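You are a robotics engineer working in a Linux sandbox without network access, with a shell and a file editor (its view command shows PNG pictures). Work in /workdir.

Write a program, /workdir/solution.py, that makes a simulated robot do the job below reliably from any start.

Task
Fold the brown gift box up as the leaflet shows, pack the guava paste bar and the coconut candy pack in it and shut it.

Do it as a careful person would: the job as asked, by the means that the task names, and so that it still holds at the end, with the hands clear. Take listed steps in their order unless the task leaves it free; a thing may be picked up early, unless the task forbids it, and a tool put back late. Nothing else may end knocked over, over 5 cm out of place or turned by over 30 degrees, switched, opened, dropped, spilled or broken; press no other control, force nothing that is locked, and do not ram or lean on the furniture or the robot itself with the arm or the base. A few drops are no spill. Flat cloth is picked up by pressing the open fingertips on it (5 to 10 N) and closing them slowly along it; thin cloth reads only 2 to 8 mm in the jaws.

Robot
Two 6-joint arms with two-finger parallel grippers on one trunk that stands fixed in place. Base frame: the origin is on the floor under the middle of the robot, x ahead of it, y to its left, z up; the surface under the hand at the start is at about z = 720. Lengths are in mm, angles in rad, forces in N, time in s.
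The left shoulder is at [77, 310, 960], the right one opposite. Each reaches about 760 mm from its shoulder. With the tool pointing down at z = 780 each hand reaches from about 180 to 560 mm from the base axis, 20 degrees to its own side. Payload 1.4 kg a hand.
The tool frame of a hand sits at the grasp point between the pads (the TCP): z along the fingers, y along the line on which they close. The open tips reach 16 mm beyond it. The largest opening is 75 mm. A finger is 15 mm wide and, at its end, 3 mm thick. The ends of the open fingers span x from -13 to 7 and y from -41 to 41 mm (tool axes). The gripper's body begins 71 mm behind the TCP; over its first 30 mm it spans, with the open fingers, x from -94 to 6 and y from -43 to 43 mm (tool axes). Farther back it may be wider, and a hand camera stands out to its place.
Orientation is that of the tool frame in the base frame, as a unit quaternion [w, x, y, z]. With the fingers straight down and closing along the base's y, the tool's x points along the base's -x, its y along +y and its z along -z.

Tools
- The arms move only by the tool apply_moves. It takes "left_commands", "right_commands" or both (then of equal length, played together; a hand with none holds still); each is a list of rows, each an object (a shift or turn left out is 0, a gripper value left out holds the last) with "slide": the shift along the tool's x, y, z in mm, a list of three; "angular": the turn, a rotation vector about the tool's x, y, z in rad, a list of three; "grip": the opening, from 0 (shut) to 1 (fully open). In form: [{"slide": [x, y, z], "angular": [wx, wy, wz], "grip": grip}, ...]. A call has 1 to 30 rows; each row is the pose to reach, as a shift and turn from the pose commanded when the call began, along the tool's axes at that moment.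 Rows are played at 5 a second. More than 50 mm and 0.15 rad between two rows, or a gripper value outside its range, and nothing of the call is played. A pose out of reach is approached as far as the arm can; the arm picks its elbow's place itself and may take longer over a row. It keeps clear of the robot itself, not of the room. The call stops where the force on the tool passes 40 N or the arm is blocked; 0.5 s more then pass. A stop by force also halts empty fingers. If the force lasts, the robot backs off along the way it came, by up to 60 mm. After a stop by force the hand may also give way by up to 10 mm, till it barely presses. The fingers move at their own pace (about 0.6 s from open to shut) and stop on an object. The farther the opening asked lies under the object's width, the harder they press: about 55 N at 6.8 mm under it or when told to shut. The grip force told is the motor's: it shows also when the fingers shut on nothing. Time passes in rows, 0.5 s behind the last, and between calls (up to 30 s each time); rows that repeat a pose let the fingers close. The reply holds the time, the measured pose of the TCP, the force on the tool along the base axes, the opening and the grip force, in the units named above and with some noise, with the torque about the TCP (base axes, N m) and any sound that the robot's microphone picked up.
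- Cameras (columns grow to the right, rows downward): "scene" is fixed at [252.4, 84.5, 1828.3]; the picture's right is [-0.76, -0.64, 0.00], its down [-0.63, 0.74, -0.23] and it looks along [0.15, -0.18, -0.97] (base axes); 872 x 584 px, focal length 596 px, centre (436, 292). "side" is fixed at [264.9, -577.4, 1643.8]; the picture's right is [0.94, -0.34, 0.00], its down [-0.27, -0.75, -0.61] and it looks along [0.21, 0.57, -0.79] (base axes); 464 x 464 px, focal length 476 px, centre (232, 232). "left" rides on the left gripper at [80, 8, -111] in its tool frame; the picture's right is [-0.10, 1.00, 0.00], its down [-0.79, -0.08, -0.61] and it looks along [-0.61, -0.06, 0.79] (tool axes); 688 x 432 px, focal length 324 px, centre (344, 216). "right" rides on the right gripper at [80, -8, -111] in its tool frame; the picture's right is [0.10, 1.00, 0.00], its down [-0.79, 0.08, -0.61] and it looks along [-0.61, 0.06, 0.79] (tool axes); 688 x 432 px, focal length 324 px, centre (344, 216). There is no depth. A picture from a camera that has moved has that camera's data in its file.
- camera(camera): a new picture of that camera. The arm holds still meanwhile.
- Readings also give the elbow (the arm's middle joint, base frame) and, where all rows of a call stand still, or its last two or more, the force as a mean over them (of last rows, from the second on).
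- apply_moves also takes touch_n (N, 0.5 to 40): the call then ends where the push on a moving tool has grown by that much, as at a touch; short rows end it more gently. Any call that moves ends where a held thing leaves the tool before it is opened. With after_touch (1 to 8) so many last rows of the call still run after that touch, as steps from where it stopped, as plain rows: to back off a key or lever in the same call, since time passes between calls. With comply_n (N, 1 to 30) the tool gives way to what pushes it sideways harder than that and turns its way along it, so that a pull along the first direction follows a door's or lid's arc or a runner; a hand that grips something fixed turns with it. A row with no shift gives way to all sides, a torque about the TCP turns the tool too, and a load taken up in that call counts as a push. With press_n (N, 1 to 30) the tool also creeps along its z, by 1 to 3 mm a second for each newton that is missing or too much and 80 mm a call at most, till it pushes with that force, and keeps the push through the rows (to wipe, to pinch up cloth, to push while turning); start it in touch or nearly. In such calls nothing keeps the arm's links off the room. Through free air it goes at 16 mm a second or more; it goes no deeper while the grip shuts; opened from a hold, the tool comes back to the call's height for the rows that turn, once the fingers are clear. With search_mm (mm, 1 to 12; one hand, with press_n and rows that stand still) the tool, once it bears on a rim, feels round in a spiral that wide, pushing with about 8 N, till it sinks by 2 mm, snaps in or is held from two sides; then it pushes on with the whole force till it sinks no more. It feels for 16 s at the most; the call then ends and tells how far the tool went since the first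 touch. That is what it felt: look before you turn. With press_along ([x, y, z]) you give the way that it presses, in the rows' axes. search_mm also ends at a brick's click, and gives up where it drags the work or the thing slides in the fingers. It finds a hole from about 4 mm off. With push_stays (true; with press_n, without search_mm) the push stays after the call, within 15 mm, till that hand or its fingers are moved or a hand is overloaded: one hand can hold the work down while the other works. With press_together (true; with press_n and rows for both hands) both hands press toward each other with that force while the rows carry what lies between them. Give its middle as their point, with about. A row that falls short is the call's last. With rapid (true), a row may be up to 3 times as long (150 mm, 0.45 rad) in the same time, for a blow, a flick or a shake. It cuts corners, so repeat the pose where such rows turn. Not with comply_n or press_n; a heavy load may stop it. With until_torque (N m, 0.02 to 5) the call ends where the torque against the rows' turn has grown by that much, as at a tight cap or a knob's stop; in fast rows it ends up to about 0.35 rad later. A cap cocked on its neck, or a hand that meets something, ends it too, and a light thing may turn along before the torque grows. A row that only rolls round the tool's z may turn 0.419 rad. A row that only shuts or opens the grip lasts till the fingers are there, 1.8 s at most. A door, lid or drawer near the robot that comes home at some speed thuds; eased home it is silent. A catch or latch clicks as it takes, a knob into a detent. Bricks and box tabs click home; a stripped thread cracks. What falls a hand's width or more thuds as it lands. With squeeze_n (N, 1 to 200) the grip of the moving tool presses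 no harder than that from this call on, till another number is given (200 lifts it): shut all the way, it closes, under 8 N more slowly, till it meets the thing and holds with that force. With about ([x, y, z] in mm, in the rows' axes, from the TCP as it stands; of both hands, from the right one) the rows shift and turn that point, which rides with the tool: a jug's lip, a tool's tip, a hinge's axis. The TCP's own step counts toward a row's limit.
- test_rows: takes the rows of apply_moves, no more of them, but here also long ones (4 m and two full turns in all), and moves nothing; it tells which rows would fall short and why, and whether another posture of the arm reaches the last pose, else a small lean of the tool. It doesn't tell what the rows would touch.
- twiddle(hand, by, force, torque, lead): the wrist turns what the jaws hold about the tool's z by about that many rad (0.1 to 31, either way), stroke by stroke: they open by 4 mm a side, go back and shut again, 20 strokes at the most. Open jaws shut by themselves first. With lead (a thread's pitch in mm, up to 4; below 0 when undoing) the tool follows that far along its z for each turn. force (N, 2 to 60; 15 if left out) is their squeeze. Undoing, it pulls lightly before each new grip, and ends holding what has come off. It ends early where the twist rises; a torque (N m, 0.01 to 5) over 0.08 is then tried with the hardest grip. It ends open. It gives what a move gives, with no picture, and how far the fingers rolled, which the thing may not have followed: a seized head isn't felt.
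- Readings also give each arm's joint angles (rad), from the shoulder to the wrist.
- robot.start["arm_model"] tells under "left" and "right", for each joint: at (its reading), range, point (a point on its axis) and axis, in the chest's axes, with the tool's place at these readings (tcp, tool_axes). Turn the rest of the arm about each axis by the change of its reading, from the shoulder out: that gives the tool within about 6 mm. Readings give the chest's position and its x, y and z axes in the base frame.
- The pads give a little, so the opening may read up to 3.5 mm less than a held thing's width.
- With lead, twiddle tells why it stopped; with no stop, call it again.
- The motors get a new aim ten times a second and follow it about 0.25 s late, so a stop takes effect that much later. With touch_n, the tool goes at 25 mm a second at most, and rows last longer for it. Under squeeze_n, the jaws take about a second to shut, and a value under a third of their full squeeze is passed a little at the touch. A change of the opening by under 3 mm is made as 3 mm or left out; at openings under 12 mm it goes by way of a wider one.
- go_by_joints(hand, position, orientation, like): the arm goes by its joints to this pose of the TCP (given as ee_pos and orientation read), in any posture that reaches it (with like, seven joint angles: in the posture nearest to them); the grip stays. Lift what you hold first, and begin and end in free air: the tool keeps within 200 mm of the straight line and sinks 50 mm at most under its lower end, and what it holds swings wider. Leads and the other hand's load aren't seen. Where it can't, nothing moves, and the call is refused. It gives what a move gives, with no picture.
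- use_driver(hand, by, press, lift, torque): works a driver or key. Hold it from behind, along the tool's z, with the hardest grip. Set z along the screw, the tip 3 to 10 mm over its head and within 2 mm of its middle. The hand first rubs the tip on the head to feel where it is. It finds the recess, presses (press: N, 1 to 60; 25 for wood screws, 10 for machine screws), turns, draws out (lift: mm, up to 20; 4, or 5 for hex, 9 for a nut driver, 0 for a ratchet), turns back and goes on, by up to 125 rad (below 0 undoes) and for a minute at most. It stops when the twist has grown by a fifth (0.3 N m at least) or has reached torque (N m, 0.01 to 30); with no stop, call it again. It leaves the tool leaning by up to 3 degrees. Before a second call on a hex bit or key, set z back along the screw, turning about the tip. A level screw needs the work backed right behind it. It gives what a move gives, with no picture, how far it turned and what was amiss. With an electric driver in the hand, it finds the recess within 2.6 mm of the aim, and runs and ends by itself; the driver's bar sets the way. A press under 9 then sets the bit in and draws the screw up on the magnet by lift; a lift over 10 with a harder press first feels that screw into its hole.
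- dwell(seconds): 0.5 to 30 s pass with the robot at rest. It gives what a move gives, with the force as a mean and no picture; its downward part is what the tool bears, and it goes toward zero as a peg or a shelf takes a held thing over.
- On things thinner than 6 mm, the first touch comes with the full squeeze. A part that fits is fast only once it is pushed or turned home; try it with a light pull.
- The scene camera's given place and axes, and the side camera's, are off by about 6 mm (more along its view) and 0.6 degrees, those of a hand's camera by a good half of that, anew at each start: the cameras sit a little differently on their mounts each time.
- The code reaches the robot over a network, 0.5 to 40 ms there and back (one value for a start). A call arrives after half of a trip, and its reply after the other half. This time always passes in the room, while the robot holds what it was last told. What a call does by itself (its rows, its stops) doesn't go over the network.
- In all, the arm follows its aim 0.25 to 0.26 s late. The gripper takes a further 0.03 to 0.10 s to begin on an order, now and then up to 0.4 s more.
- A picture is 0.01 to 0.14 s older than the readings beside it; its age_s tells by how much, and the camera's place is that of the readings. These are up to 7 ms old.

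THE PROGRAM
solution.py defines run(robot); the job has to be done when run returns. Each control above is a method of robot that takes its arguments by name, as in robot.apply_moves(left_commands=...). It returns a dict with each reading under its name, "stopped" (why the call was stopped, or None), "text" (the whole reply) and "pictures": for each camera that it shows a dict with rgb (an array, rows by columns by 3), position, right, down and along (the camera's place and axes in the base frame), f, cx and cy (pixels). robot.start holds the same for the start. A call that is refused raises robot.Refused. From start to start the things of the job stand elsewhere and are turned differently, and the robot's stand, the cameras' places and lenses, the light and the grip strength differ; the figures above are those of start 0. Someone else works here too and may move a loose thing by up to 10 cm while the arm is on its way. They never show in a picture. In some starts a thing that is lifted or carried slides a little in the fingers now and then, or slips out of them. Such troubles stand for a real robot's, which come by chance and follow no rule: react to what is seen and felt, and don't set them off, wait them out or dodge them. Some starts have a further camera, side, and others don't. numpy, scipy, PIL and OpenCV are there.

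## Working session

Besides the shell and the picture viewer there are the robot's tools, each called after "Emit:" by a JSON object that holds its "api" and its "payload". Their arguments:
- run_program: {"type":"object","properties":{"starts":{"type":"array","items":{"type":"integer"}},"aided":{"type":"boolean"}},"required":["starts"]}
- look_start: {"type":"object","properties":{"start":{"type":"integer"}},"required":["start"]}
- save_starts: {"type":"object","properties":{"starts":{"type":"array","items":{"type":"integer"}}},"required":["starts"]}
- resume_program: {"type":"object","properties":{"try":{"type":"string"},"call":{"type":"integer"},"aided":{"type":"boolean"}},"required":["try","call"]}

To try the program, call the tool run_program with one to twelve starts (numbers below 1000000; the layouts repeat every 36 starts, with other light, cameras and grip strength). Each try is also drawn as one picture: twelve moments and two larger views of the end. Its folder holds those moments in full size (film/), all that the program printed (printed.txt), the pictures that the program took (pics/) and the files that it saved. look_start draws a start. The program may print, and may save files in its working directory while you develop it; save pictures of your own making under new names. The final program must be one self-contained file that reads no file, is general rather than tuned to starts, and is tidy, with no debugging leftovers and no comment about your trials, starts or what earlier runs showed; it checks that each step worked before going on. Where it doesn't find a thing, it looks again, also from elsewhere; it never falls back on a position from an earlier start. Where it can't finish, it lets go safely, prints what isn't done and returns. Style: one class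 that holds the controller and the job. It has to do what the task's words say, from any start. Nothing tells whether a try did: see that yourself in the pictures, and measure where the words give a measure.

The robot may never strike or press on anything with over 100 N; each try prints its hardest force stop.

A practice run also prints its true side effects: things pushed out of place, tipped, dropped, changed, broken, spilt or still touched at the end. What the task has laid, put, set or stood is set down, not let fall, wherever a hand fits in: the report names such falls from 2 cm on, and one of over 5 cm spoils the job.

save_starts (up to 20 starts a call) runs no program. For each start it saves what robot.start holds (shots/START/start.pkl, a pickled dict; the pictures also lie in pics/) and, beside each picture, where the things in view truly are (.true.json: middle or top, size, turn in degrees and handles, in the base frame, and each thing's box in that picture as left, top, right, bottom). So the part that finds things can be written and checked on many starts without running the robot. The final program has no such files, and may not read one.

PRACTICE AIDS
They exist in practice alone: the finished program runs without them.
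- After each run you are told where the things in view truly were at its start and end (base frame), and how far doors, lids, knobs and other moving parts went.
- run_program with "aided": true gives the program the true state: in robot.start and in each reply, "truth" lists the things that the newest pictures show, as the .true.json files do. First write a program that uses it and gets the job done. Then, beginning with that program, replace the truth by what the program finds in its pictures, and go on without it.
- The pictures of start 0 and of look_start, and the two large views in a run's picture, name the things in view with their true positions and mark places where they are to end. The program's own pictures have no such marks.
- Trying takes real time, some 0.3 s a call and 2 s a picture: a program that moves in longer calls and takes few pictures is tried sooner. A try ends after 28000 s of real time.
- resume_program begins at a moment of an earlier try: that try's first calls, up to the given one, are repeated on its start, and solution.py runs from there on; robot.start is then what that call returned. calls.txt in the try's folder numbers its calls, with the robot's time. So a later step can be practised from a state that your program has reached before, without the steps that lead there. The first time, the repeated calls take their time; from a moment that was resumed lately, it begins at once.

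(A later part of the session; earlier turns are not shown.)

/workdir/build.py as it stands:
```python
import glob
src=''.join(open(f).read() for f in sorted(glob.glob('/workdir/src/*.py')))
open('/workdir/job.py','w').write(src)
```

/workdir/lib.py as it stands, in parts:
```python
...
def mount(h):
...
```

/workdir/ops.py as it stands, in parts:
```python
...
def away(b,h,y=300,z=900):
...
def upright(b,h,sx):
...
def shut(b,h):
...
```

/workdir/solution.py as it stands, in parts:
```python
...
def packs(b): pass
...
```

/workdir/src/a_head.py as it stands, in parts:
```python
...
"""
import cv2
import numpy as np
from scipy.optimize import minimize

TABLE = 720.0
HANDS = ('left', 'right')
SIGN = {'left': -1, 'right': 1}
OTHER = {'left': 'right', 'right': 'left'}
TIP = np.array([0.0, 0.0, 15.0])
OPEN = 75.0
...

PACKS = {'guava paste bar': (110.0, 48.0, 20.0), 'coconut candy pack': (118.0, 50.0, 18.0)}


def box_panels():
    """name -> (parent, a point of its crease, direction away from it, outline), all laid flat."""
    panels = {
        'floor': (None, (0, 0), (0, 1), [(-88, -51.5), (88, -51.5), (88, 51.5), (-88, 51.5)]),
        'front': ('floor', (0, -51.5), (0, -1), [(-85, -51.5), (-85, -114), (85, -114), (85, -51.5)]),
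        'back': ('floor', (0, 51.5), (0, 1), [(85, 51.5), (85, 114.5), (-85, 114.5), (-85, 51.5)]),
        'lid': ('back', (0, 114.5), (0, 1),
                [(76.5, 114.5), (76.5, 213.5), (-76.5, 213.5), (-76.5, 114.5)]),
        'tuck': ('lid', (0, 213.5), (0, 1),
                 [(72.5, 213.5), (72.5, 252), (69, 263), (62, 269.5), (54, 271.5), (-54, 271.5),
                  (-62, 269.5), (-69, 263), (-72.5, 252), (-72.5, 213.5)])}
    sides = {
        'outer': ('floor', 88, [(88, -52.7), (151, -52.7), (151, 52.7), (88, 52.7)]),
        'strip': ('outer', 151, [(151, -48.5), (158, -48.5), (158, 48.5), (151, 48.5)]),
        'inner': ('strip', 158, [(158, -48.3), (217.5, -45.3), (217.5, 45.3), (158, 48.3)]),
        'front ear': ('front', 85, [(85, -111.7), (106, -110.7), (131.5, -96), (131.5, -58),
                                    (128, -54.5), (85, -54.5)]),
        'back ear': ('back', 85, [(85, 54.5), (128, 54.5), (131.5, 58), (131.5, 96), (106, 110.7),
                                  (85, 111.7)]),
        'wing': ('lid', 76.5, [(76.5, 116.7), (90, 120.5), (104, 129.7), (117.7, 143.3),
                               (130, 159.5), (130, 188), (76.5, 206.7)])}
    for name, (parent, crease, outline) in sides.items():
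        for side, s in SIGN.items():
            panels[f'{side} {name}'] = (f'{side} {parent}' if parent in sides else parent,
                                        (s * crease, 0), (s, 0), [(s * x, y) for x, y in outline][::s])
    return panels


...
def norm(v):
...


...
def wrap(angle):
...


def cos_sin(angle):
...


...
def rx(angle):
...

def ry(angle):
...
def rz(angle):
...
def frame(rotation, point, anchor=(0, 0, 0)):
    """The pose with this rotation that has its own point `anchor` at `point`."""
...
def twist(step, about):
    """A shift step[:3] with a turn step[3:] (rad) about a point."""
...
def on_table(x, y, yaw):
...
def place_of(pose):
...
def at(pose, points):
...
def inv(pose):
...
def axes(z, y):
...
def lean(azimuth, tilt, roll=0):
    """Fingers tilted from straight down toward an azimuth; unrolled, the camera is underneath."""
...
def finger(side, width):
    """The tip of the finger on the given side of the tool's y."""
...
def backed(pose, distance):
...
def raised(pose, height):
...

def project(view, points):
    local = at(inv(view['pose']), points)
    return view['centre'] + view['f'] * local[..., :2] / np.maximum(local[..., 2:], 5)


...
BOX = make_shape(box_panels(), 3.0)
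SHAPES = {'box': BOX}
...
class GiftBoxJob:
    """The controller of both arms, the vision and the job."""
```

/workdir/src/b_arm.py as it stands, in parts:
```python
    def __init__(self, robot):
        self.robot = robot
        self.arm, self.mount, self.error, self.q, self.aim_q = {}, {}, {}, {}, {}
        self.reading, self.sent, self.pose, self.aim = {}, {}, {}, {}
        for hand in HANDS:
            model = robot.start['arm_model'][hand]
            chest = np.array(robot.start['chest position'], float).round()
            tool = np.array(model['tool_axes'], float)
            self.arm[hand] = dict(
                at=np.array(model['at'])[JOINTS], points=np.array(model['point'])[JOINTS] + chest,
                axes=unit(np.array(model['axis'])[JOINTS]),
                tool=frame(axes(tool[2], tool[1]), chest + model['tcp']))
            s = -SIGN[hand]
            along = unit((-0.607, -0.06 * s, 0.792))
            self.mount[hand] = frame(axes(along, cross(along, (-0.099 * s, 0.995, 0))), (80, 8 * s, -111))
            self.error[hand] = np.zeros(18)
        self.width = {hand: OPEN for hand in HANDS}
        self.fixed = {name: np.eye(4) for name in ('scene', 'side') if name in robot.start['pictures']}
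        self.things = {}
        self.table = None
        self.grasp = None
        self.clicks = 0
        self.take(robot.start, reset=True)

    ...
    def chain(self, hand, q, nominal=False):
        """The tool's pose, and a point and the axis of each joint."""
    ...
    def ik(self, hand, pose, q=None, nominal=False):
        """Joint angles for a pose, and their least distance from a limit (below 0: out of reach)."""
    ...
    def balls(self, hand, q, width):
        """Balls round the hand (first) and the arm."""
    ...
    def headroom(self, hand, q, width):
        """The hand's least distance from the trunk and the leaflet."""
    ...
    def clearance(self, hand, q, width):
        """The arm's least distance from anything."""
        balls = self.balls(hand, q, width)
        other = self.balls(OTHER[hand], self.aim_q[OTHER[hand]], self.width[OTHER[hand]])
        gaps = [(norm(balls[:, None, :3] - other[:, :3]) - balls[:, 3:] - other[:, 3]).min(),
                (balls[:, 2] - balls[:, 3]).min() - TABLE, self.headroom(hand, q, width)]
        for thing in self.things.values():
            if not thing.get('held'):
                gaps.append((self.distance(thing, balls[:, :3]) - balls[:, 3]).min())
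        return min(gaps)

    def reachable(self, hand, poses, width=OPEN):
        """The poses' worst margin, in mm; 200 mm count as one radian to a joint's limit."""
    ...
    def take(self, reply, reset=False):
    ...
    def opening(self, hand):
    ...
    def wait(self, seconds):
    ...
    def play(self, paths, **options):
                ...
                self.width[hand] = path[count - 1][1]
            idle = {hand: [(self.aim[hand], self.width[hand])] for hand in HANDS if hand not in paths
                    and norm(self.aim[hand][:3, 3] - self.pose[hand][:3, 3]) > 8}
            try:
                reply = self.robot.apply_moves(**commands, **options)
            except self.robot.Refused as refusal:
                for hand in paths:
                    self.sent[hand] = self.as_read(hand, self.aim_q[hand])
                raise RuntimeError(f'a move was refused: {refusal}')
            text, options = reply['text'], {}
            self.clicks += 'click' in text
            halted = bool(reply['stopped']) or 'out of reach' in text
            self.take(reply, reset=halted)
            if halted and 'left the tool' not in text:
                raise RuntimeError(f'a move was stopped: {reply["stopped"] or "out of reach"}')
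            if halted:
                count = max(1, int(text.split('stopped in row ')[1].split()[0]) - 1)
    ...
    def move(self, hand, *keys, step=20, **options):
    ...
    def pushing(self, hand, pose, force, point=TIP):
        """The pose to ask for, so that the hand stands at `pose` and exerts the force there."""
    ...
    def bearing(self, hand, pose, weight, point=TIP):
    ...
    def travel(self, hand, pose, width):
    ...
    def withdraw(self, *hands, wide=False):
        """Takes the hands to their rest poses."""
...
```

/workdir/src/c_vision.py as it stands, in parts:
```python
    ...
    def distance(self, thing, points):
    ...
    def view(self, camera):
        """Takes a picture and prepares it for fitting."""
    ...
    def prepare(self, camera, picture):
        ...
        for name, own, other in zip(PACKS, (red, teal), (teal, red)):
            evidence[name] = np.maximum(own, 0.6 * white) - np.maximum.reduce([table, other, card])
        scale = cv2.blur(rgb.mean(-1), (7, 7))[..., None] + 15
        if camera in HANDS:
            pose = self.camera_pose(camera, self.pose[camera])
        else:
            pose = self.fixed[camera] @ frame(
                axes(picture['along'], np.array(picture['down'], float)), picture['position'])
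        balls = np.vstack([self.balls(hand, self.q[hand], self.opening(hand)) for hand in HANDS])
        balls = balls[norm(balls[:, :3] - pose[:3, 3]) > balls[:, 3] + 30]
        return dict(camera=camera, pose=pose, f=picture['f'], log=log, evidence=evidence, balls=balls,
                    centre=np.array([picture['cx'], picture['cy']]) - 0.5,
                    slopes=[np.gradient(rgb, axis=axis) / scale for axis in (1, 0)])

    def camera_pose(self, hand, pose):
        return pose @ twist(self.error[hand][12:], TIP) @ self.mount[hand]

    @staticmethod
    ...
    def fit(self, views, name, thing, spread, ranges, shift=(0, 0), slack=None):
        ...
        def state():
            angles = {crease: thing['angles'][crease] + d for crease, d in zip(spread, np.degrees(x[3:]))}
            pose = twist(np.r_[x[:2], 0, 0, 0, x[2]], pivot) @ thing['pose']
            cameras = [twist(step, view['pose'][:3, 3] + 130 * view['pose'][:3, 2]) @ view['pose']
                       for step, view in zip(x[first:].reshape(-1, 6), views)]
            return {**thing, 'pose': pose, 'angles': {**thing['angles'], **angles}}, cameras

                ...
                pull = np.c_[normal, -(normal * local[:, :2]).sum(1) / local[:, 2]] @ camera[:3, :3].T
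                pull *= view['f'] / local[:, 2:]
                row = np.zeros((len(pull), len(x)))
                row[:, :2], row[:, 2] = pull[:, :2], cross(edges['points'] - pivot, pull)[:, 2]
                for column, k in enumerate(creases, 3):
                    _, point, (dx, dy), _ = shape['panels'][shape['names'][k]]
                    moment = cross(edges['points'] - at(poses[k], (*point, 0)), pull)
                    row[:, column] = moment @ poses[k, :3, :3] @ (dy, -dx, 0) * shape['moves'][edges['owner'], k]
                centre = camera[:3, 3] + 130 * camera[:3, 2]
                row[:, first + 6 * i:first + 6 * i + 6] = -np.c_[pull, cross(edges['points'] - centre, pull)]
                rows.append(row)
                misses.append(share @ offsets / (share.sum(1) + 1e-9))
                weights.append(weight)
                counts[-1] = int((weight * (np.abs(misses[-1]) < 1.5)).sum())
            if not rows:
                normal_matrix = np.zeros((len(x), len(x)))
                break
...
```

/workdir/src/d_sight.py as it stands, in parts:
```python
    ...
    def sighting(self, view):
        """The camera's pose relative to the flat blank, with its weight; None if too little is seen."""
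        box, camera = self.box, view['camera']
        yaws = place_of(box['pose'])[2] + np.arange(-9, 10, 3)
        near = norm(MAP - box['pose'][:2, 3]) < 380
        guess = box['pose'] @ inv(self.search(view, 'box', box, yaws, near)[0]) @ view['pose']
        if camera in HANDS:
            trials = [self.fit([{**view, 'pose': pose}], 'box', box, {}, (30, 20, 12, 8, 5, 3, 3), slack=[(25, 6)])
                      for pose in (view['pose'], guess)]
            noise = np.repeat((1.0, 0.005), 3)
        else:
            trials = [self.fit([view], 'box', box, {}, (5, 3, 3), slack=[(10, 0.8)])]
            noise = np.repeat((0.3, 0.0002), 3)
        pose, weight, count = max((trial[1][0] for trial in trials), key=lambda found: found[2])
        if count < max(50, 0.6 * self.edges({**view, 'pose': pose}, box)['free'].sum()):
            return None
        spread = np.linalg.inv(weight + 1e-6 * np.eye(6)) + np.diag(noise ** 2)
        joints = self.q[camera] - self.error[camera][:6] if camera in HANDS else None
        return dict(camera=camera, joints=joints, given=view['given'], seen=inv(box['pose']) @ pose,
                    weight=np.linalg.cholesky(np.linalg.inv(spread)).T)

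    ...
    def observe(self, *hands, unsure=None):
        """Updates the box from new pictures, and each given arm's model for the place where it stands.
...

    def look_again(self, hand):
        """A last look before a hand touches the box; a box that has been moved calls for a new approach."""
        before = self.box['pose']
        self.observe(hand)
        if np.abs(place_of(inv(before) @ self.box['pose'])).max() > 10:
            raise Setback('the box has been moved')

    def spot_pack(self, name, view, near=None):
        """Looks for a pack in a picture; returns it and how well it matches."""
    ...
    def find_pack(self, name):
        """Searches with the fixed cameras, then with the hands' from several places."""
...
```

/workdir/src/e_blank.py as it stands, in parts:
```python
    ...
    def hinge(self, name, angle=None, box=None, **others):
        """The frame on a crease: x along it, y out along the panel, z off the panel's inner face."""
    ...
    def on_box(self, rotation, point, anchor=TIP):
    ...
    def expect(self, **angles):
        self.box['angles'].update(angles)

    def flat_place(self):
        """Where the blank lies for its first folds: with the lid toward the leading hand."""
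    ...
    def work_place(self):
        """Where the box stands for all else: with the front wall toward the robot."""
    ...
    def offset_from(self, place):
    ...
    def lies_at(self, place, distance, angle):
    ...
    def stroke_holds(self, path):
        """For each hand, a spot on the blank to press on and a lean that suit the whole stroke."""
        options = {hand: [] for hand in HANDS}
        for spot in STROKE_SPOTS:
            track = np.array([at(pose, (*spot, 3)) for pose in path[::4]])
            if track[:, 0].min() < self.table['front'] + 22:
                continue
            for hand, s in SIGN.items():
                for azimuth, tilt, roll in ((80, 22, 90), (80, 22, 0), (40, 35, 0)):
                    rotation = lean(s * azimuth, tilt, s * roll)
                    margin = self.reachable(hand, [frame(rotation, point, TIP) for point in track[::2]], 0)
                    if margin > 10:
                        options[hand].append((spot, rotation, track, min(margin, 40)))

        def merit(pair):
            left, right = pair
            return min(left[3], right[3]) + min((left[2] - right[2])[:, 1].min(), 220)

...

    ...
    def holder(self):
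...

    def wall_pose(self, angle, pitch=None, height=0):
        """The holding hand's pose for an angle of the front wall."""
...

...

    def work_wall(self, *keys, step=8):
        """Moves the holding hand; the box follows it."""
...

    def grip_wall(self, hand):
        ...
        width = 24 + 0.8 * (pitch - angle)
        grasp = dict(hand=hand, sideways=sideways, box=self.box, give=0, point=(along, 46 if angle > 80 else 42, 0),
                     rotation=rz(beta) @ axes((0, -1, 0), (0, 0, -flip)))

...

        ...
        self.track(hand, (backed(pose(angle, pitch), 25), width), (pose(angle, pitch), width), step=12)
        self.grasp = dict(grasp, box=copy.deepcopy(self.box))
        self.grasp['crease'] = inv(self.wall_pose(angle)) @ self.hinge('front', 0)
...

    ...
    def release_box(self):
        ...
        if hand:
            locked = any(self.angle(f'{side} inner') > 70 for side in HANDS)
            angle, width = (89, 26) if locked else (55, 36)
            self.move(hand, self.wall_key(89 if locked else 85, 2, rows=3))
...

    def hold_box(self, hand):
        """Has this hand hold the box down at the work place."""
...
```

```bash
cd /workdir; python - <<'E'
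import re
p='src/e_blank.py'; s=open(p).read()
a=s.index("    def wall_pose(self"); b=s.index("    def work_wall(self")
s=s[:a]+'''    def wall_pose(self, angle, pitch=None, height=0, grasp=None):
        """The holding hand's pose for an angle of the front wall."""
        grasp = grasp or self.grasp
        rotation = self.hinge('front', pitch or angle, grasp['box'])[:3, :3] @ grasp['rotation']
        return frame(rotation, at(self.hinge('front', angle, grasp['box']), grasp['point']) + (0, 0, height), TIP)

    def wall_key(self, angle, weight=0, height=0, rows=1, width=0):
        hand = self.holder()
        pose = self.bearing(hand, self.wall_pose(angle, height=height), weight)
        return self.chain(hand, self.ik(hand, pose)[0] + self.grasp['give'])[0], width, rows

'''+s[b:]
a=s.index("        grasp = dict(hand=hand, sideways"); b=s.index("        self.grasp = dict(grasp, box=copy")
s=s[:a]+'''        grasp = dict(hand=hand, box=self.box, give=0, point=(along, 46 if angle > 80 else 42, 0),
                     rotation=rz(beta) @ axes((0, -1, 0), (0, 0, -flip)))
        self.travel(hand, backed(self.wall_pose(angle, pitch, grasp=grasp), 55), width)
        self.look_again(hand)
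        angle = self.angle('front')
        pose = self.wall_pose(angle, pitch, grasp=grasp)
        self.track(hand, (backed(pose, 25), width), (pose, width), step=12)
'''+s[b:]
s=s.replace("box=copy.deepcopy(self.box))","box=dict(self.box))")
s=s.replace('''        self.box['angles'].update(angles)
''','''        self.box['angles'] = {**self.box['angles'], **angles}
''')
s=s.replace('''        for spot in STROKE_SPOTS:
            track = np.array([at(pose, (*spot, 3)) for pose in path[::4]])
            if track[:, 0].min() < self.table['front'] + 22:
                continue
''','''        for spot in STROKE_SPOTS:
            track = np.array([at(pose, (*spot, 3)) for pose in path[::4]])
            if track[:, 0].min() < self.table['front'] + 22 or self.distance(self.box, track[:1] - (0, 0, 2)) > 3:
                continue
''')
s=s.replace('''            locked = any(self.angle(f'{side} inner') > 70 for side in HANDS)
''','''            locked = any(map(self.locked, HANDS))
''')
open(p,'w').write(s)

p='src/a_head.py'; s=open(p).read()
s=s.replace("import cv2\nimport numpy as np\nfrom scipy.optimize import minimize\n","import itertools\n\nimport cv2\nimport numpy as np\nfrom scipy.optimize import least_squares, minimize\n")
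s=s.replace('''PACKS = {''','''FINGER_OUTLINE = np.array([(5.85, 6.3, -7), (5.85, 2.6, 15), (5.85, 0, 15), (-5.3, 0, 15), (-16.3, 0, 3)])

# How far the six joints, the arm's base and the hand's camera may be off; a point ahead of a camera.
ERROR_SPREAD = np.r_[np.radians([2.5] * 6), 5, 5, 5, np.radians([1] * 3), 0.4, 0.4, 0.4, np.radians([0.4] * 3)]
FOCUS = np.array([0.0, 0.0, 130.0])
# The right hand's azimuth, tilt, roll and height for the calibration's pictures.
ROUGH_LEANS = [(0, 0, 0, 130), (0, 22, 0, 90), (90, 35, 90, 110), (70, 10, 30, 100), (180, 10, -180, 70)]
FINE_LEANS = [(90, 55, 90, 45), (60, 50, 90, 70), (90, 25, 90, 50), (-90, 30, -90, 50), (0, 0, 0, 40),
              (90, 5, 0, 60), (90, 25, 0, 50), (90, 20, 40, 140)]

PACKS = {''')
s=s.replace('''def box_panels():''','''# A grip on a pack: skew, side tilt, tilt along the pack, and distance behind its middle.
PACK_GRIPS = sorted(itertools.product((0, 14, -14, 26, -26), (0, 8, -8, 15, -15), (12, 25, 40), (0, 20)),
                    key=lambda grip: np.abs(grip) @ (2, 3, 1, 0.9))
STROKE_SPOTS = [(0, 242)] + [(s * x, y) for s in (1, -1)
                             for x, y in ((108, -82), (108, 82), (120, 0), (102, 166), (188, 0))]


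class Setback(Exception):
    """A step did not go as planned and may be tried again."""


def box_panels():''')
s=s.replace("18.0)}\n\n\n# A grip","18.0)}\n# A grip")
s=s.replace('''def project(view''','''def ball_gap(a, b):
    return (norm(a[:, None, :3] - b[:, :3]) - a[:, 3:] - b[:, 3]).min()


def project(view''')
open(p,'w').write(s)

p='src/b_arm.py'; s=open(p).read()
s=s.replace("RuntimeError","Setback")
s=s.replace('''        self.fixed = {name: np.eye(4) for name in ('scene', 'side') if name in robot.start['pictures']}
        self.things = {}
        self.table = None
        self.grasp = None
''','''        self.calibrated = {hand: np.zeros(18) for hand in HANDS}
        self.error.update(scene=np.zeros(6))
        self.sightings = []
        self.box = dict(shape=BOX, pose=on_table(400, 0, 0), angles=dict.fromkeys(BOX['names'][1:], 0.0))
        self.things = {'box': self.box}
        self.table = self.scene = self.lead = self.grasp = None
''')
s=s.replace('''        gaps = [(norm(balls[:, None, :3] - other[:, :3]) - balls[:, 3:] - other[:, 3]).min(),
                (balls[:, 2] - balls[:, 3]).min() - TABLE, self.headroom(hand, q, width)]''','''        gaps = [ball_gap(balls, other), (balls[:, 2] - balls[:, 3]).min() - TABLE, self.headroom(hand, q, width)]''')
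open(p,'w').write(s)

p='src/c_vision.py'; s=open(p).read()
a=s.index("        if camera in HANDS:\n            pose = self.camera_pose"); b=s.index("        balls = np.vstack([self.balls(hand")
s=s[:a]+'''        given = frame(axes(picture['along'], np.array(picture['down'], float)), picture['position'])
        pose = self.camera_pose(camera, self.pose.get(camera, given))
'''+s[b:]
s=s.replace("return dict(camera=camera, pose=pose, f=","return dict(camera=camera, pose=pose, given=given, f=")
s=s.replace('''    def camera_pose(self, hand, pose):
        return pose @ twist(self.error[hand][12:], TIP) @ self.mount[hand]
''','''    def camera_pose(self, camera, pose):
        """The true pose of a camera, from its hand's pose or from the pose that is given for it."""
        if camera in HANDS:
            return pose @ twist(self.error[camera][12:], TIP) @ self.mount[camera]
        return pose @ twist(self.error.get(camera, np.zeros(6)), np.zeros(3))
''')
s=s.replace("view['pose'][:3, 3] + 130 * view['pose'][:3, 2]","at(view['pose'], FOCUS)").replace("camera[:3, 3] + 130 * camera[:3, 2]","at(camera, FOCUS)")
open(p,'w').write(s)

p='src/d_sight.py'; s=open(p).read()
s=s.replace('''    def look_again(self, hand):''','''    def look_again(self, *hands):''').replace("        self.observe(hand)\n        if np.abs","        self.observe(*hands)\n        if np.abs")
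open(p,'w').write(s)
E
cat > src/f_sides.py <<'E'

    # ---- The side walls. Each hand works on its own side while the other holds the box.

    def fold_ear(self, hand, name):
        """Sweeps an ear far inward with the shut fingertips, so that it springs back to square."""
        s = SIGN[hand]

        def key(angle, gap=0):
            crease = self.hinge(name, angle)
            point = at(crease, (0, 34, -1.5 - gap))
            point += crease[:3, 0] * (TABLE + 22 - point[2]) / crease[2, 0]
            rotation = self.box['pose'][:3, :3] @ (
                lean(90 + 90 * s, 40) if 'front' in name
                else lean(90 + s * np.interp(angle, (30, 140), (90, 52)), 53, 90 * s))
            normal = crease[:3, 2]
            return frame(rotation, point - normal * (np.abs(normal @ rotation[:, :2]) @ (5.5, 2.6)), TIP), 0

        self.hold_box(OTHER[hand])
        start = min(self.angle(name), 75)
        self.travel(hand, backed(key(start, 14)[0], 60), 0)
        self.look_again(hand)
        self.move(hand, key(start, 14))
        self.move(hand, *map(key, np.arange(135, start, -15)[::-1]), step=7)
        self.track(hand, key(152), key(152), gain=0.7, step=7)
        self.wait(5)
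        self.move(hand, *map(key, range(135, 70, -15)), key(70, 10), (backed(key(70, 10)[0], 60), 0), step=12)
        self.expect(**{name: 87})
        self.withdraw(hand)
        self.observe(hand, unsure={name: (0, 110), **({} if self.locked(OTHER[hand]) else {'back': (55, 95)})})

    def straighten_back(self, hand):
        """Pushes the back wall upright, so that its ear comes to lie within the side wall's reach."""
        s = SIGN[hand]

        def key(angle, gap=0):
            rotation = self.box['pose'][:3, :3] @ lean(90 + 90 * s, 63, 90 * s)
            return frame(rotation, at(self.hinge('back', angle), (76 * s, 32, -7.5 - gap)), TIP), 0

        start = key(min(self.angle('back') - 12, 60), 12)
        self.travel(hand, backed(start[0], 90), 0)
        self.move(hand, start)
        self.move(hand, *map(key, (65, 80, 92, 92)), step=6)
        self.move(hand, key(80), key(68), key(65, 5), (backed(key(65, 5)[0], 90), 0), step=8)
        self.expect(back=78)

    def side_key(self, hand, point, tilt, width=0, beta=24, along=15, rows=1):
        """The upper fingertip at a point (out, up) from the side wall's crease."""
        s = SIGN[hand]
        rotation = rx(-tilt) @ ry(s * beta) @ axes((0, 0, -1), (0, -s, 0))
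        return self.hinge(f'{hand} outer', 0) @ frame(rotation, (s * along, *point), finger(s, width)), width, rows

    @staticmethod
    def inner_point(outer, bend):
        """The middle of the inner wall, for an angle of the outer wall and the bend between the two."""
        return 63 * cos_sin(outer) + 7 * cos_sin(outer + bend / 2) + 35 * cos_sin(outer + bend)

    def raise_side(self, hand):
        """Gets a fingertip under the side wall while the box is tipped up, and stands the wall upright."""
        first = not self.locked(OTHER[hand])

        def under(angle, width=0):
            return self.side_key(hand, self.inner_point(angle, 10) + 2 * cos_sin(angle - 80), 63, width)

        beside, above = self.side_key(hand, (160, 25), 60), self.side_key(hand, (160, 90), 55)
        self.travel(hand, self.side_key(hand, (150, 60), 55, along=25)[0], 0)
        self.look_again(hand)
        self.work_wall(self.wall_key(88, height=1.5, rows=4), self.wall_key(90, height=32 if first else 22))
        self.move(hand, *[self.side_key(hand, point, 63, 0, 10, 25)
                          for point in ((150, 15), (145, 7), (100, 7), (100, 20))], step=12)
        wall = 78 if first else 89
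        self.work_wall(self.wall_key(wall, height=1.5), self.wall_key(wall, 20, rows=5))
        if first:
            self.move(hand, *map(under, (15, 20, 25, 30, 35, 40, 45, 50, 40, 30, 20, 12)), beside, above, step=10)
            self.expect(**{f'{hand} outer': 17})
            self.work_wall(self.wall_key(90, 20, rows=4))
            self.straighten_back(hand)
            self.travel(hand, above[0], 0)
            self.look_again(hand)
            self.move(hand, beside, under(10), step=15)
        self.move(hand, *[under(angle, np.interp(angle, (30, 75), (0, 60))) for angle in range(15, 90, 5)],
                  self.side_key(hand, self.inner_point(88, 10) + (2, 0), 63, 60), step=8)

    def roll_side(self, hand):
        """The lower finger backs the outer wall while the upper one rolls the inner wall over and in."""

        def rolled(bend):
            upper = self.inner_point(90, bend) + 1.5 * cos_sin(bend) + (0, np.interp(bend, (60, 120), (0, 3)))
            lower = (np.interp(bend, (10, 60, 120, 160), (24, 8, 3, 1.5)), np.interp(bend, (10, 90, 180), (48, 42, 31)))
            out, up = lower - upper
            return self.side_key(hand, upper, np.degrees(np.arctan2(-up, out)), np.hypot(out, up),
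                                 np.interp(bend, (60, 145), (24, 32)), np.interp(bend, (60, 145), (15, 8)), 2)

        def astride(height, width, rows):
            return self.side_key(hand, (2.5 - width, height), 0, width, 32, 2, rows)

        self.track(hand, *map(rolled, range(25, 150, 15)), astride(24, 30, 4), astride(12, 30, 4), gain=0.5)
        self.move(hand, *[astride(height, width, 3) for height, width in
                          ((12, 26), (13, 23), (15, 20), (17, 17), (18, 14))], step=8)
        clicks, pose = self.clicks, astride(16, 9, 1)[0]
        for force in (7, 11, 15):
            if self.clicks == clicks:
                self.move(hand, (pose, 0, 6), (self.bearing(hand, pose, 4), 0, 4), squeeze_n=force)
            if self.clicks == clicks:
                self.move(hand, (self.bearing(hand, pose, 4), 13, 5))
        self.move(hand, (self.pose[hand], 30, 4), squeeze_n=200)
        self.move(hand, (backed(self.aim[hand], 80), 30))
        return self.clicks > clicks

    def seat_side(self, hand):
        """Presses on top of the rolled wall, so that its tab sits deep in the floor's slot."""
        s = SIGN[hand]

        def key(height, weight=0, rows=1):
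            return self.bearing(hand, self.on_box(lean(90, 32, -90 * s), (82 * s, -8, height)), weight), 0, rows

        self.travel(hand, key(120)[0], 0)
        self.move(hand, key(76))
        self.track(hand, key(72), key(69), gain=0.8)
        self.move(hand, key(64, 4, 4), key(64, 8, 4), key(64, 12, 4))
        self.move(hand, key(66), key(120), step=15)

    def locked(self, side):
        return self.angle(f'{side} outer') > 83 and self.angle(f'{side} strip') + self.angle(f'{side} inner') > 168

    def build_side(self, hand):
        outer, strip, inner = (f'{hand} {name}' for name in ('outer', 'strip', 'inner'))
        self.hold_box(OTHER[hand])
        self.raise_side(hand)
        if self.roll_side(hand):
            self.expect(**{outer: 90, strip: 90, inner: 90, f'{hand} front ear': 90, f'{hand} back ear': 90}, back=88)
            self.seat_side(hand)
        else:
            self.expect(**{outer: 60, strip: 50, inner: 60})
        self.withdraw(hand)
        self.observe(hand, unsure={outer: (0, 95), 'back': (70, 95)})

    # ---- The lid.

    def fold_tuck(self, hand):
        """Grips the tuck flap by its faces, and bends the lid back and the flap far over."""
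        s = SIGN[hand]

        def key(lid, tuck, width, rows=1, out=0):
            rotation = rz(-55 * s) @ axes((0, -1, 0), (0, 0, -s))
            return backed(self.hinge('tuck', tuck, lid=lid) @ frame(rotation, (42 * s, 30, 0), TIP), out), width, rows

        self.hold_box(OTHER[hand])
        self.travel(hand, key(self.angle('lid'), self.angle('tuck'), 40, out=60)[0], 40)
        self.look_again(hand)
        start = np.array([self.angle('lid'), self.angle('tuck')])
        self.track(hand, key(*start, 40, out=20), key(*start, 40))
        self.move(hand, key(*start, 15, 2), key(*start, 0, 4), squeeze_n=20)
        gripped = self.opening(hand) > 0.8
        if gripped:
            self.move(hand, *[key(*start + share * ((-62, 118) - start), 0, 2)
                              for share in (0.15, 0.3, 0.45, 0.6, 0.8, 1, 1)], step=10)
            self.wait(2)
            self.move(hand, key(-45, 90, 0), key(-32, 68, 0, 3), step=12)
            self.expect(lid=-25, tuck=60)
        self.move(hand, (self.aim[hand], 40, 4), (backed(self.aim[hand], 70), 40), step=12, squeeze_n=200)
        self.withdraw(hand)
        self.observe(hand, unsure={'lid': (-50, 15), 'tuck': (0, 90)})

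    def fold_wing(self, hand):
        """One finger backs the lid while the other sweeps the wing far over."""
        s, name = SIGN[hand], f'{hand} wing'

        def key(out, ahead, width, along=55, force=(0, 0), rows=1):
            lid = self.hinge('lid')
            rotation = self.box['pose'][:3, :3] @ rx(self.angle('lid')) @ lean(90 + 78 * s, 72)
            tip = finger(np.sign(rotation[:, 1] @ lid[:3, 2]), width)
            pose = frame(rotation, at(lid, (s * out, along, ahead)), tip)
            return self.pushing(hand, pose, lid[:3, :3] @ (s * force[0], 0, force[1]), tip), width, rows

        def swept(angle, effort=1, rows=1):
            radius, lead, gap, along, force = (np.interp(angle, (0, 15, 60, 90, 120, 160), values) for values in (
                (44, 44, 44, 41, 35, 31), (0, 8, 8, 0, 1, 1.5), (16, 16, 16, 12, 6, 2.5), (55, 55, 55, 52, 43, 42),
                (1, 1.5, 2, 2, 2, 2)))
            cos, sin = cos_sin(angle)
            ahead = radius * sin + lead
            return key(76.5 + radius * cos, ahead, ahead + gap, along, effort * force * np.array([-sin, max(cos, 0)]), rows)

        self.hold_box(OTHER[hand])
        self.travel(hand, key(165, -14, 6, 75)[0], 6)
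        self.look_again(hand)
        self.track(hand, key(140, -14, 6), key(121, -14, 6), gain=0.7)
        self.track(hand, *map(swept, (0, 15, 30, 45, 60, 75, 90, 105, 120, 140)), swept(152, rows=2),
                   swept(158, rows=3), gain=0.3)
        self.wait(3)
        self.move(hand, *[swept(angle, 0) for angle in (140, 120, 105, 90)], key(100, 41, 53), key(150, 41, 53, 75),
                  step=10)
        self.expect(**{name: 92})
        self.withdraw(hand)
        self.observe(hand, unsure={name: (0, 115), 'lid': (-45, 0)})

    def shut_lid(self, hand):
        """Leads the lid down by the tuck flap, pinches the flap in behind the front wall and presses the lid."""
        s, helper = SIGN[hand], OTHER[hand]

        def pin(height, weight=0, rows=1):
            pose = self.on_box(lean(90 - 85 * s, 56), (-85 * s, -18, height), (5, 0, 15))
            return self.bearing(helper, pose, weight), 30, rows

        def pitched(pitch):
            return self.box['pose'][:3, :3] @ rx(pitch) @ lean(90 + 90 * s, np.interp(pitch, (10, 40), (32, 18)))

        def on_tuck(lid, tuck, radius, width, pitch, height=0, force=(0, 0), rows=1):
            point = at(self.hinge('tuck', tuck, lid=lid), (10 * s, radius, -1.5)) + (0, 0, height)
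            pose = frame(pitched(pitch), point, finger(s, width))
            return self.pushing(hand, pose, self.hinge('lid', lid)[:3, :3] @ (0, -force[0], force[1])), width, rows

        def pinched(lid, tuck, radius, gap=0):
            pose = inv(self.hinge('lid', lid)) @ on_tuck(lid, tuck, radius, 0, lid - 18)[0]
            width = min((at(pose, TIP)[2] + 3) / abs(pose[2, 1]) + gap, 72)
            return on_tuck(lid, tuck, radius, width, lid - 18, force=(2, 1), rows=2)

        def on_lid(lid, force=1.5, height=0, width=70, pitch=10):
            crease, tip = self.hinge('lid', lid), finger(-s, width)
            pose = frame(pitched(pitch), at(crease, (10 * s, 70, -3.5)) + (0, 0, height), tip)
            return self.pushing(hand, pose, force * crease[:3, 2], tip), width, 2

        self.release_box()
        self.travel(helper, pin(110)[0], 30)
        self.look_again(helper)
        self.track(helper, pin(80), pin(70), gain=0.8)
        self.move(helper, pin(65, rows=2), pin(64, 14, 4))
        self.travel(hand, on_tuck(self.angle('lid'), self.angle('tuck'), 36, 72, 18, 40)[0], 72)
        self.look_again(hand)
        start = np.array([self.angle('lid'), self.angle('tuck') + 5, 18])
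        self.track(hand, on_tuck(start[0], start[1] - 5, 36, 72, 18, 8),
                   *[on_tuck(lid, tuck, 36, 72, pitch) for lid, tuck, pitch in np.linspace(start, (10, 80, 8), 4)[1:]],
                   on_tuck(20, 84, 38, 72, 8), on_tuck(30, 90, 38, 60, 12), pinched(38, 100, 38, 6),
                   pinched(44, 120, 38), pinched(52, 124, 37), pinched(58, 122, 36), pinched(64, 118, 34), gain=0.5)
        self.track(hand, on_lid(66, width=42, pitch=38), on_lid(68, width=55, pitch=24), on_lid(70), on_lid(80), gain=0.3)
        self.move(hand, on_lid(90), on_lid(90, 6), on_lid(90, 6), step=8)
        self.wait(3)
        self.move(hand, on_lid(90), on_lid(90, 0, 30), on_lid(90, 0, 90), step=10)
        self.move(helper, pin(66, rows=3), pin(110))
        self.expect(lid=90, tuck=89)
        self.withdraw(*HANDS)
        self.observe(*HANDS, unsure={'lid': (-30, 92)})
E
cat > src/g_packs.py <<'E'

    # ---- The packs.

    def room(self, points):
        """How far points on the table lie from the ways that the blank and the hands have still to go."""
        room = np.full(len(points), np.inf)
        flat, work = self.flat_place(), self.work_place()
        lanes = [] if all(map(self.locked, HANDS)) else [(work[0] + SIDE_LANE[0], 0, *SIDE_LANE[1:])]
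        places = [place_of(self.box['pose'])]
        if self.angle('back') < 50:
            places.append(places[0] + self.offset_from(flat))
            lanes.append((flat[0] + PLOUGH_LANE[0], -SIGN[self.lead] * PLOUGH_LANE[2] / 2, PLOUGH_LANE[1], PLOUGH_LANE[2] / 2))
        places.append(places[-1] + np.r_[work[:2] - places[-1][:2], wrap(work[2] - places[-1][2])])
        for k, (a, b) in enumerate(zip(places, places[1:]), 2):
            angles = {**self.box['angles'], **({'back': 90} if k == len(places) else {})}
            for place in np.linspace(a, b, 2 + int(abs(a[2] - b[2]) / 8)):
                blank = dict(shape=BOX, pose=on_table(*place), angles=angles)
                room = np.minimum(room, self.distance(blank, np.c_[points, np.full(len(points), TABLE + 2)]) - 12)
        for x, y, depth, length in lanes:
            room = np.minimum(room, (np.abs(points - (x, y)) - (depth, length)).max(1))
        return room

    @staticmethod
    def footprint(name, pose):
        return at(pose, SHAPES[name]['points'][::4])[:, :2]

    def choose_grip(self, name, plain=False):
        """A hand, its pose on the pack, and that pose as seen from the pack; plain: fit for packing."""
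        x, y, yaw = place_of(self.things[name]['pose'])
        level = self.things[name]['pose'][2, 3] - TABLE
        for hand in HANDS[::1 if y > 0 else -1][:1 if plain else 2]:
            for skew, side, tilt, shift in PACK_GRIPS[:1] if plain else PACK_GRIPS:
                point, options = (-shift, 0, 5 + 30 * abs(cos_sin(side)[1])), []
                for azimuth in (yaw, yaw + 180):
                    pose = raised(on_table(x, y, azimuth), level) @ frame(rz(skew) @ rx(side) @ lean(0, tilt), point, TIP)
                    options.append((min(self.reachable(hand, [pose, raised(pose, 50)]), 60) + cos_sin(azimuth)[0], pose))
                margin, pose = max(options, key=lambda option: option[0])
                if margin > 9:
                    return hand, pose, frame(lean(0, tilt), point, TIP)
        return None

    def pick(self, name, plain=False):
        """Takes a pack up gently; returns the hand and its pose as seen from the pack."""
        for again in (False, True):
            choice = self.choose_grip(name, plain)
            if not choice or again and choice[0] != hand:
                raise Setback(f'the {name} is out of reach')
            hand, pose, grip = choice
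            if hand == self.holder():
                self.release_box()
            self.travel(hand, raised(pose, 45), OPEN)
            if not again:
                pack, score = self.spot_pack(name, self.view(hand), self.things[name]['pose'][:2, 3])
                if score < 0.4:
                    del self.things[name]
                    raise Setback(f'the {name} is gone')
                self.things[name] = pack
        self.move(hand, (raised(pose, 28), OPEN))
        self.track(hand, (raised(pose, 8), OPEN), (pose, OPEN, 2), gain=0.7)
        self.move(hand, (self.aim[hand], 0, 7), squeeze_n=12)
        self.things[name]['held'] = hand
        self.carry_pack(name, raised(pose, 16))
        return hand, grip

    def carry_pack(self, name, *poses, exact=False):
        hand = self.things[name]['held']
        for way in [[pose] for pose in poses] if exact else [poses]:
            self.track(hand, *[(pose, 0) for pose in way], gain=0.7) if exact else self.move(hand, *[(pose, 0) for pose in way])
            if abs(self.opening(hand) - PACKS[name][1] + 1) > 6:
                raise Setback(f'the {name} is not in the fingers')

    def put(self, name, grip, goal, rise):
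        """Lowers the held pack onto its place, lets go and draws the hand up."""
        hand = self.things[name]['held']
        self.carry_pack(name, *[raised(goal @ grip, height) for height in (10, 2, 0)], exact=True)
        width = self.opening(hand) + 9
        self.move(hand, (self.aim[hand], width, 4))
        self.things[name] = dict(shape=SHAPES[name], pose=goal, angles={})
        self.move(hand, (raised(self.aim[hand], rise), width), squeeze_n=200)

    def parking_spots(self, name, hand):
        """Poses beside the work for a pack, the best first."""
        base, foot = self.arm[hand]['points'][0][:2], self.table['leaflet'][0]
        spots = [on_table(x, -SIGN[hand] * y, azimuth) for x in range(290, 580, 20) for y in range(320, 530, 15)
                 for azimuth in (0, -SIGN[hand] * 45, SIGN[hand] * 45) if 300 < norm((x, -SIGN[hand] * y) - base) < 500]
        prints = np.array([self.footprint(name, spot) for spot in spots])
        points = prints.reshape(-1, 2)
        margins = [self.room(points), points[:, 0] - self.table['front'], foot - points[:, 0],
                   self.table['left'] - points[:, 1], points[:, 1] - self.table['right']]
        for other in PACKS:
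            if other != name and other in self.things:
                margins.append(norm(points - self.things[other]['pose'][:2, 3]) - 90)
        margins = np.min(margins, 0).reshape(len(spots), -1).min(1)
        here = self.things[name]['pose'][:2, 3]
        merits = np.minimum(margins, 30) - [norm(spot[:2, 3] - here) / 40 for spot in spots]
        return [spots[k] for k in np.argsort(-merits)]

    def park(self, name):
        """Moves a pack out of the way, to where a hand takes it up easily."""
        hand, grip = self.pick(name)
        goal = next((spot for spot in self.parking_spots(name, hand) if self.reachable(
            hand, [spot @ grip, spot @ frame(lean(0, 12), (0, 0, 55), TIP)]) > 12), self.things[name]['pose'])
        self.carry_pack(name, raised(goal @ grip, 16))
        self.put(name, grip, goal, 60)
        self.withdraw(hand, wide=True)
        self.observe()

    def packed(self, name):
        if name not in self.things or 'held' in self.things[name]:
            return False
        corners = at(inv(self.box['pose']) @ self.things[name]['pose'], SHAPES[name]['points'])
        return self.locked('left') and (np.abs(corners[:, :2] - (0, 4)) < (72, 38)).all()

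    def misplaced(self, name):
        return not self.packed(name) and (self.room(self.footprint(name, self.things[name]['pose'])).min() < 0
                                          or not self.choose_grip(name, plain=True))

    def make_room(self):
        """Keeps track of the packs, and parks those that are in the way or hard to take."""
        for name in PACKS:
            if name in self.things and not self.packed(name):
                pack, score = self.spot_pack(name, self.scene)
                if score > 0.62:
                    self.things[name] = pack
            self.until(f'find the {name}', lambda: name in self.things, self.find_pack, name, tidy=False)
        for name in PACKS:
            self.until(f'move the {name} aside', lambda: name in self.things and not self.misplaced(name),
                       lambda: self.park(name) if name in self.things else self.find_pack(name), tidy=False, tries=5)

    def pack(self, name):
        """Lays a pack into the box, along it and on top of what is there."""
        level = 3 + sum(PACKS[other][2] for other in PACKS if other != name and self.packed(other))
        self.release_box()
        hand, grip = self.pick(name, plain=True)
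        s = SIGN[hand]

        def goal(out=0, height=0):
            return self.box['pose'] @ frame(rz(90 + 90 * s), (s * out, 4, level + height))

        self.carry_pack(name, goal(215, 16 - level) @ grip, goal(175, 82 - level) @ grip)
        self.look_again(hand)
        self.carry_pack(name, goal(0, 82 - level) @ grip)
        self.carry_pack(name, *[goal(0, height) @ grip for height in (74 - level, 50 - level)], exact=True)
        self.put(name, grip, goal(), 85 - level)
        self.withdraw(hand)
        self.observe(hand)
E
cat > src/h_job.py <<'E'

    # ---- The job.

    def back_off(self):
        """After a setback: lets go of all but the box's wall, and takes the free hands away."""
        for name in PACKS:
            hand = self.things.get(name, {}).get('held')
            if hand:
                del self.things[name]
        if self.grasp and not 0.8 < self.opening(self.holder()) < 5:
            self.grasp = None
        hands = [hand for hand in HANDS if hand != self.holder()]
        for hand in hands:
            if self.clearance(hand, self.q[hand], self.opening(hand)) < 25:
                width = min(self.opening(hand) + 12, OPEN) if self.opening(hand) > 0.8 else 0
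                self.move(hand, (self.pose[hand], width, 4), (backed(self.pose[hand], 70), width), squeeze_n=200)
        self.withdraw(*hands)
        self.observe()

    def until(self, aim, done, step, *arguments, tries=3, tidy=True):
        """Repeats a step till its aim is seen to be reached."""
        for _ in range(tries):
            if done():
                return
            try:
                if tidy:
                    self.make_room()
                step(*arguments)
            except Setback as setback:
                print(f'Trying again to {aim}: {setback}.')
                self.back_off()
        if not done():
            raise RuntimeError(f'could not {aim}')

    def fold(self, name, least, step, *arguments):
        self.until(f'fold the {name} panel', lambda: self.angle(name) > least, step, *arguments)

    def place_blank(self, distance=30, angle=10):
        self.until('turn the blank', lambda: self.lies_at(self.flat_place(), distance, angle), self.stroke, tries=9)

    def on_flat(self, step, *arguments):
        self.place_blank()
        step(*arguments)

    def work(self):
        self.until('find the blank', lambda: self.sightings, self.explore, tidy=False)
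        self.lead = self.lead or ('right' if self.box['pose'][0, 0] < 0 else 'left')
        lead, second = self.lead, OTHER[self.lead]
        self.place_blank(14, 5)
        self.until('calibrate the arms', lambda: len(self.sightings) > 1, self.calibrate, FINE_LEANS)
        self.fold('front', 16, self.on_flat, self.pinch_up, 'front')
        self.fold('tuck', 11, self.on_flat, self.pinch_up, 'tuck')
        self.fold('back', 68, self.on_flat, self.raise_back)
        for hand in (lead, second):
            for ear in (f'{hand} back ear', f'{hand} front ear'):
                self.fold(ear, 74, self.fold_ear, hand, ear)
            self.until(f'lock the {hand} side wall', lambda: self.locked(hand), self.build_side, hand)
        self.fold('tuck', 45, self.fold_tuck, second)
        for name in PACKS:
            self.until(f'pack the {name}', lambda: self.packed(name), self.pack, name, tries=4)
        for hand in ('right', 'left'):
            self.fold(f'{hand} wing', 84, self.fold_wing, hand)
        self.until('shut the lid', lambda: self.angle('lid') > 85, self.shut_lid, 'right')

    def run(self):
        try:
            self.work()
            print('The box is folded, packed and shut.')
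        except (RuntimeError, Setback) as trouble:
            print(f'Not done: {trouble}.')
            self.let_go()

    def let_go(self):
        try:
            self.release_box()
            self.back_off()
        except Setback as setback:
            print(f'The hands could not be taken clear: {setback}.')


def run(robot):
    GiftBoxJob(robot).run()
E
sed -i 's/^STROKE_SPOTS = /SIDE_LANE = (0, 80, 390)\nPLOUGH_LANE = (0, 70, 450)\nSTROKE_SPOTS = /' src/a_head.py; python build.py; python -c "import job"; python - <<'E'
import sys; sys.path.insert(0,'/workdir')
import util; S=util.start(0); print({k:(v if not isinstance(v,(dict,)) else '...') for k,v in S.items() if k!='text'})
E
```

```text
{'stopped': None, 'time': 0.0, 'left_ee_pos': [271.9, 452.6, 1009.3], 'left_orientation': [0.0, -0.002, 1.0, 0.005], 'left_ft_force': [-0.2, 0.0, -0.1], 'left_moment': [0.01, 0.0, -0.04], 'left_width': 74.9, 'left_grasp_force': 0.1, 'left_joint angles': [-0.531, 0.098, 0.0, 1.606, 1.431, 1.581, -0.529], 'left_elbow': [98.9, 322.9, 1223.0], 'right_ee_pos': [251.9, -474.3, 1000.1], 'right_orientation': [0.0, 0.0, 1.0, -0.005], 'right_ft_force': [-0.1, -0.1, -0.7], 'right_moment': [-0.01, 0.01, -0.01], 'right_width': 74.9, 'right_grasp_force': 0.1, 'right_joint angles': [-0.634, 0.077, 0.0, 1.667, 1.393, 1.58, -0.632], 'right_elbow': [93.0, -324.1, 1223.0], 'chest position': [-0.1, 0.0, 960.0], 'chest axes': [[1.0, 0.0004, 0.0], [-0.0004, 1.0, 0.0], [0.0, 0.0, 1.0]], 'pictures': '...', 'arm_model': '...'}
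```

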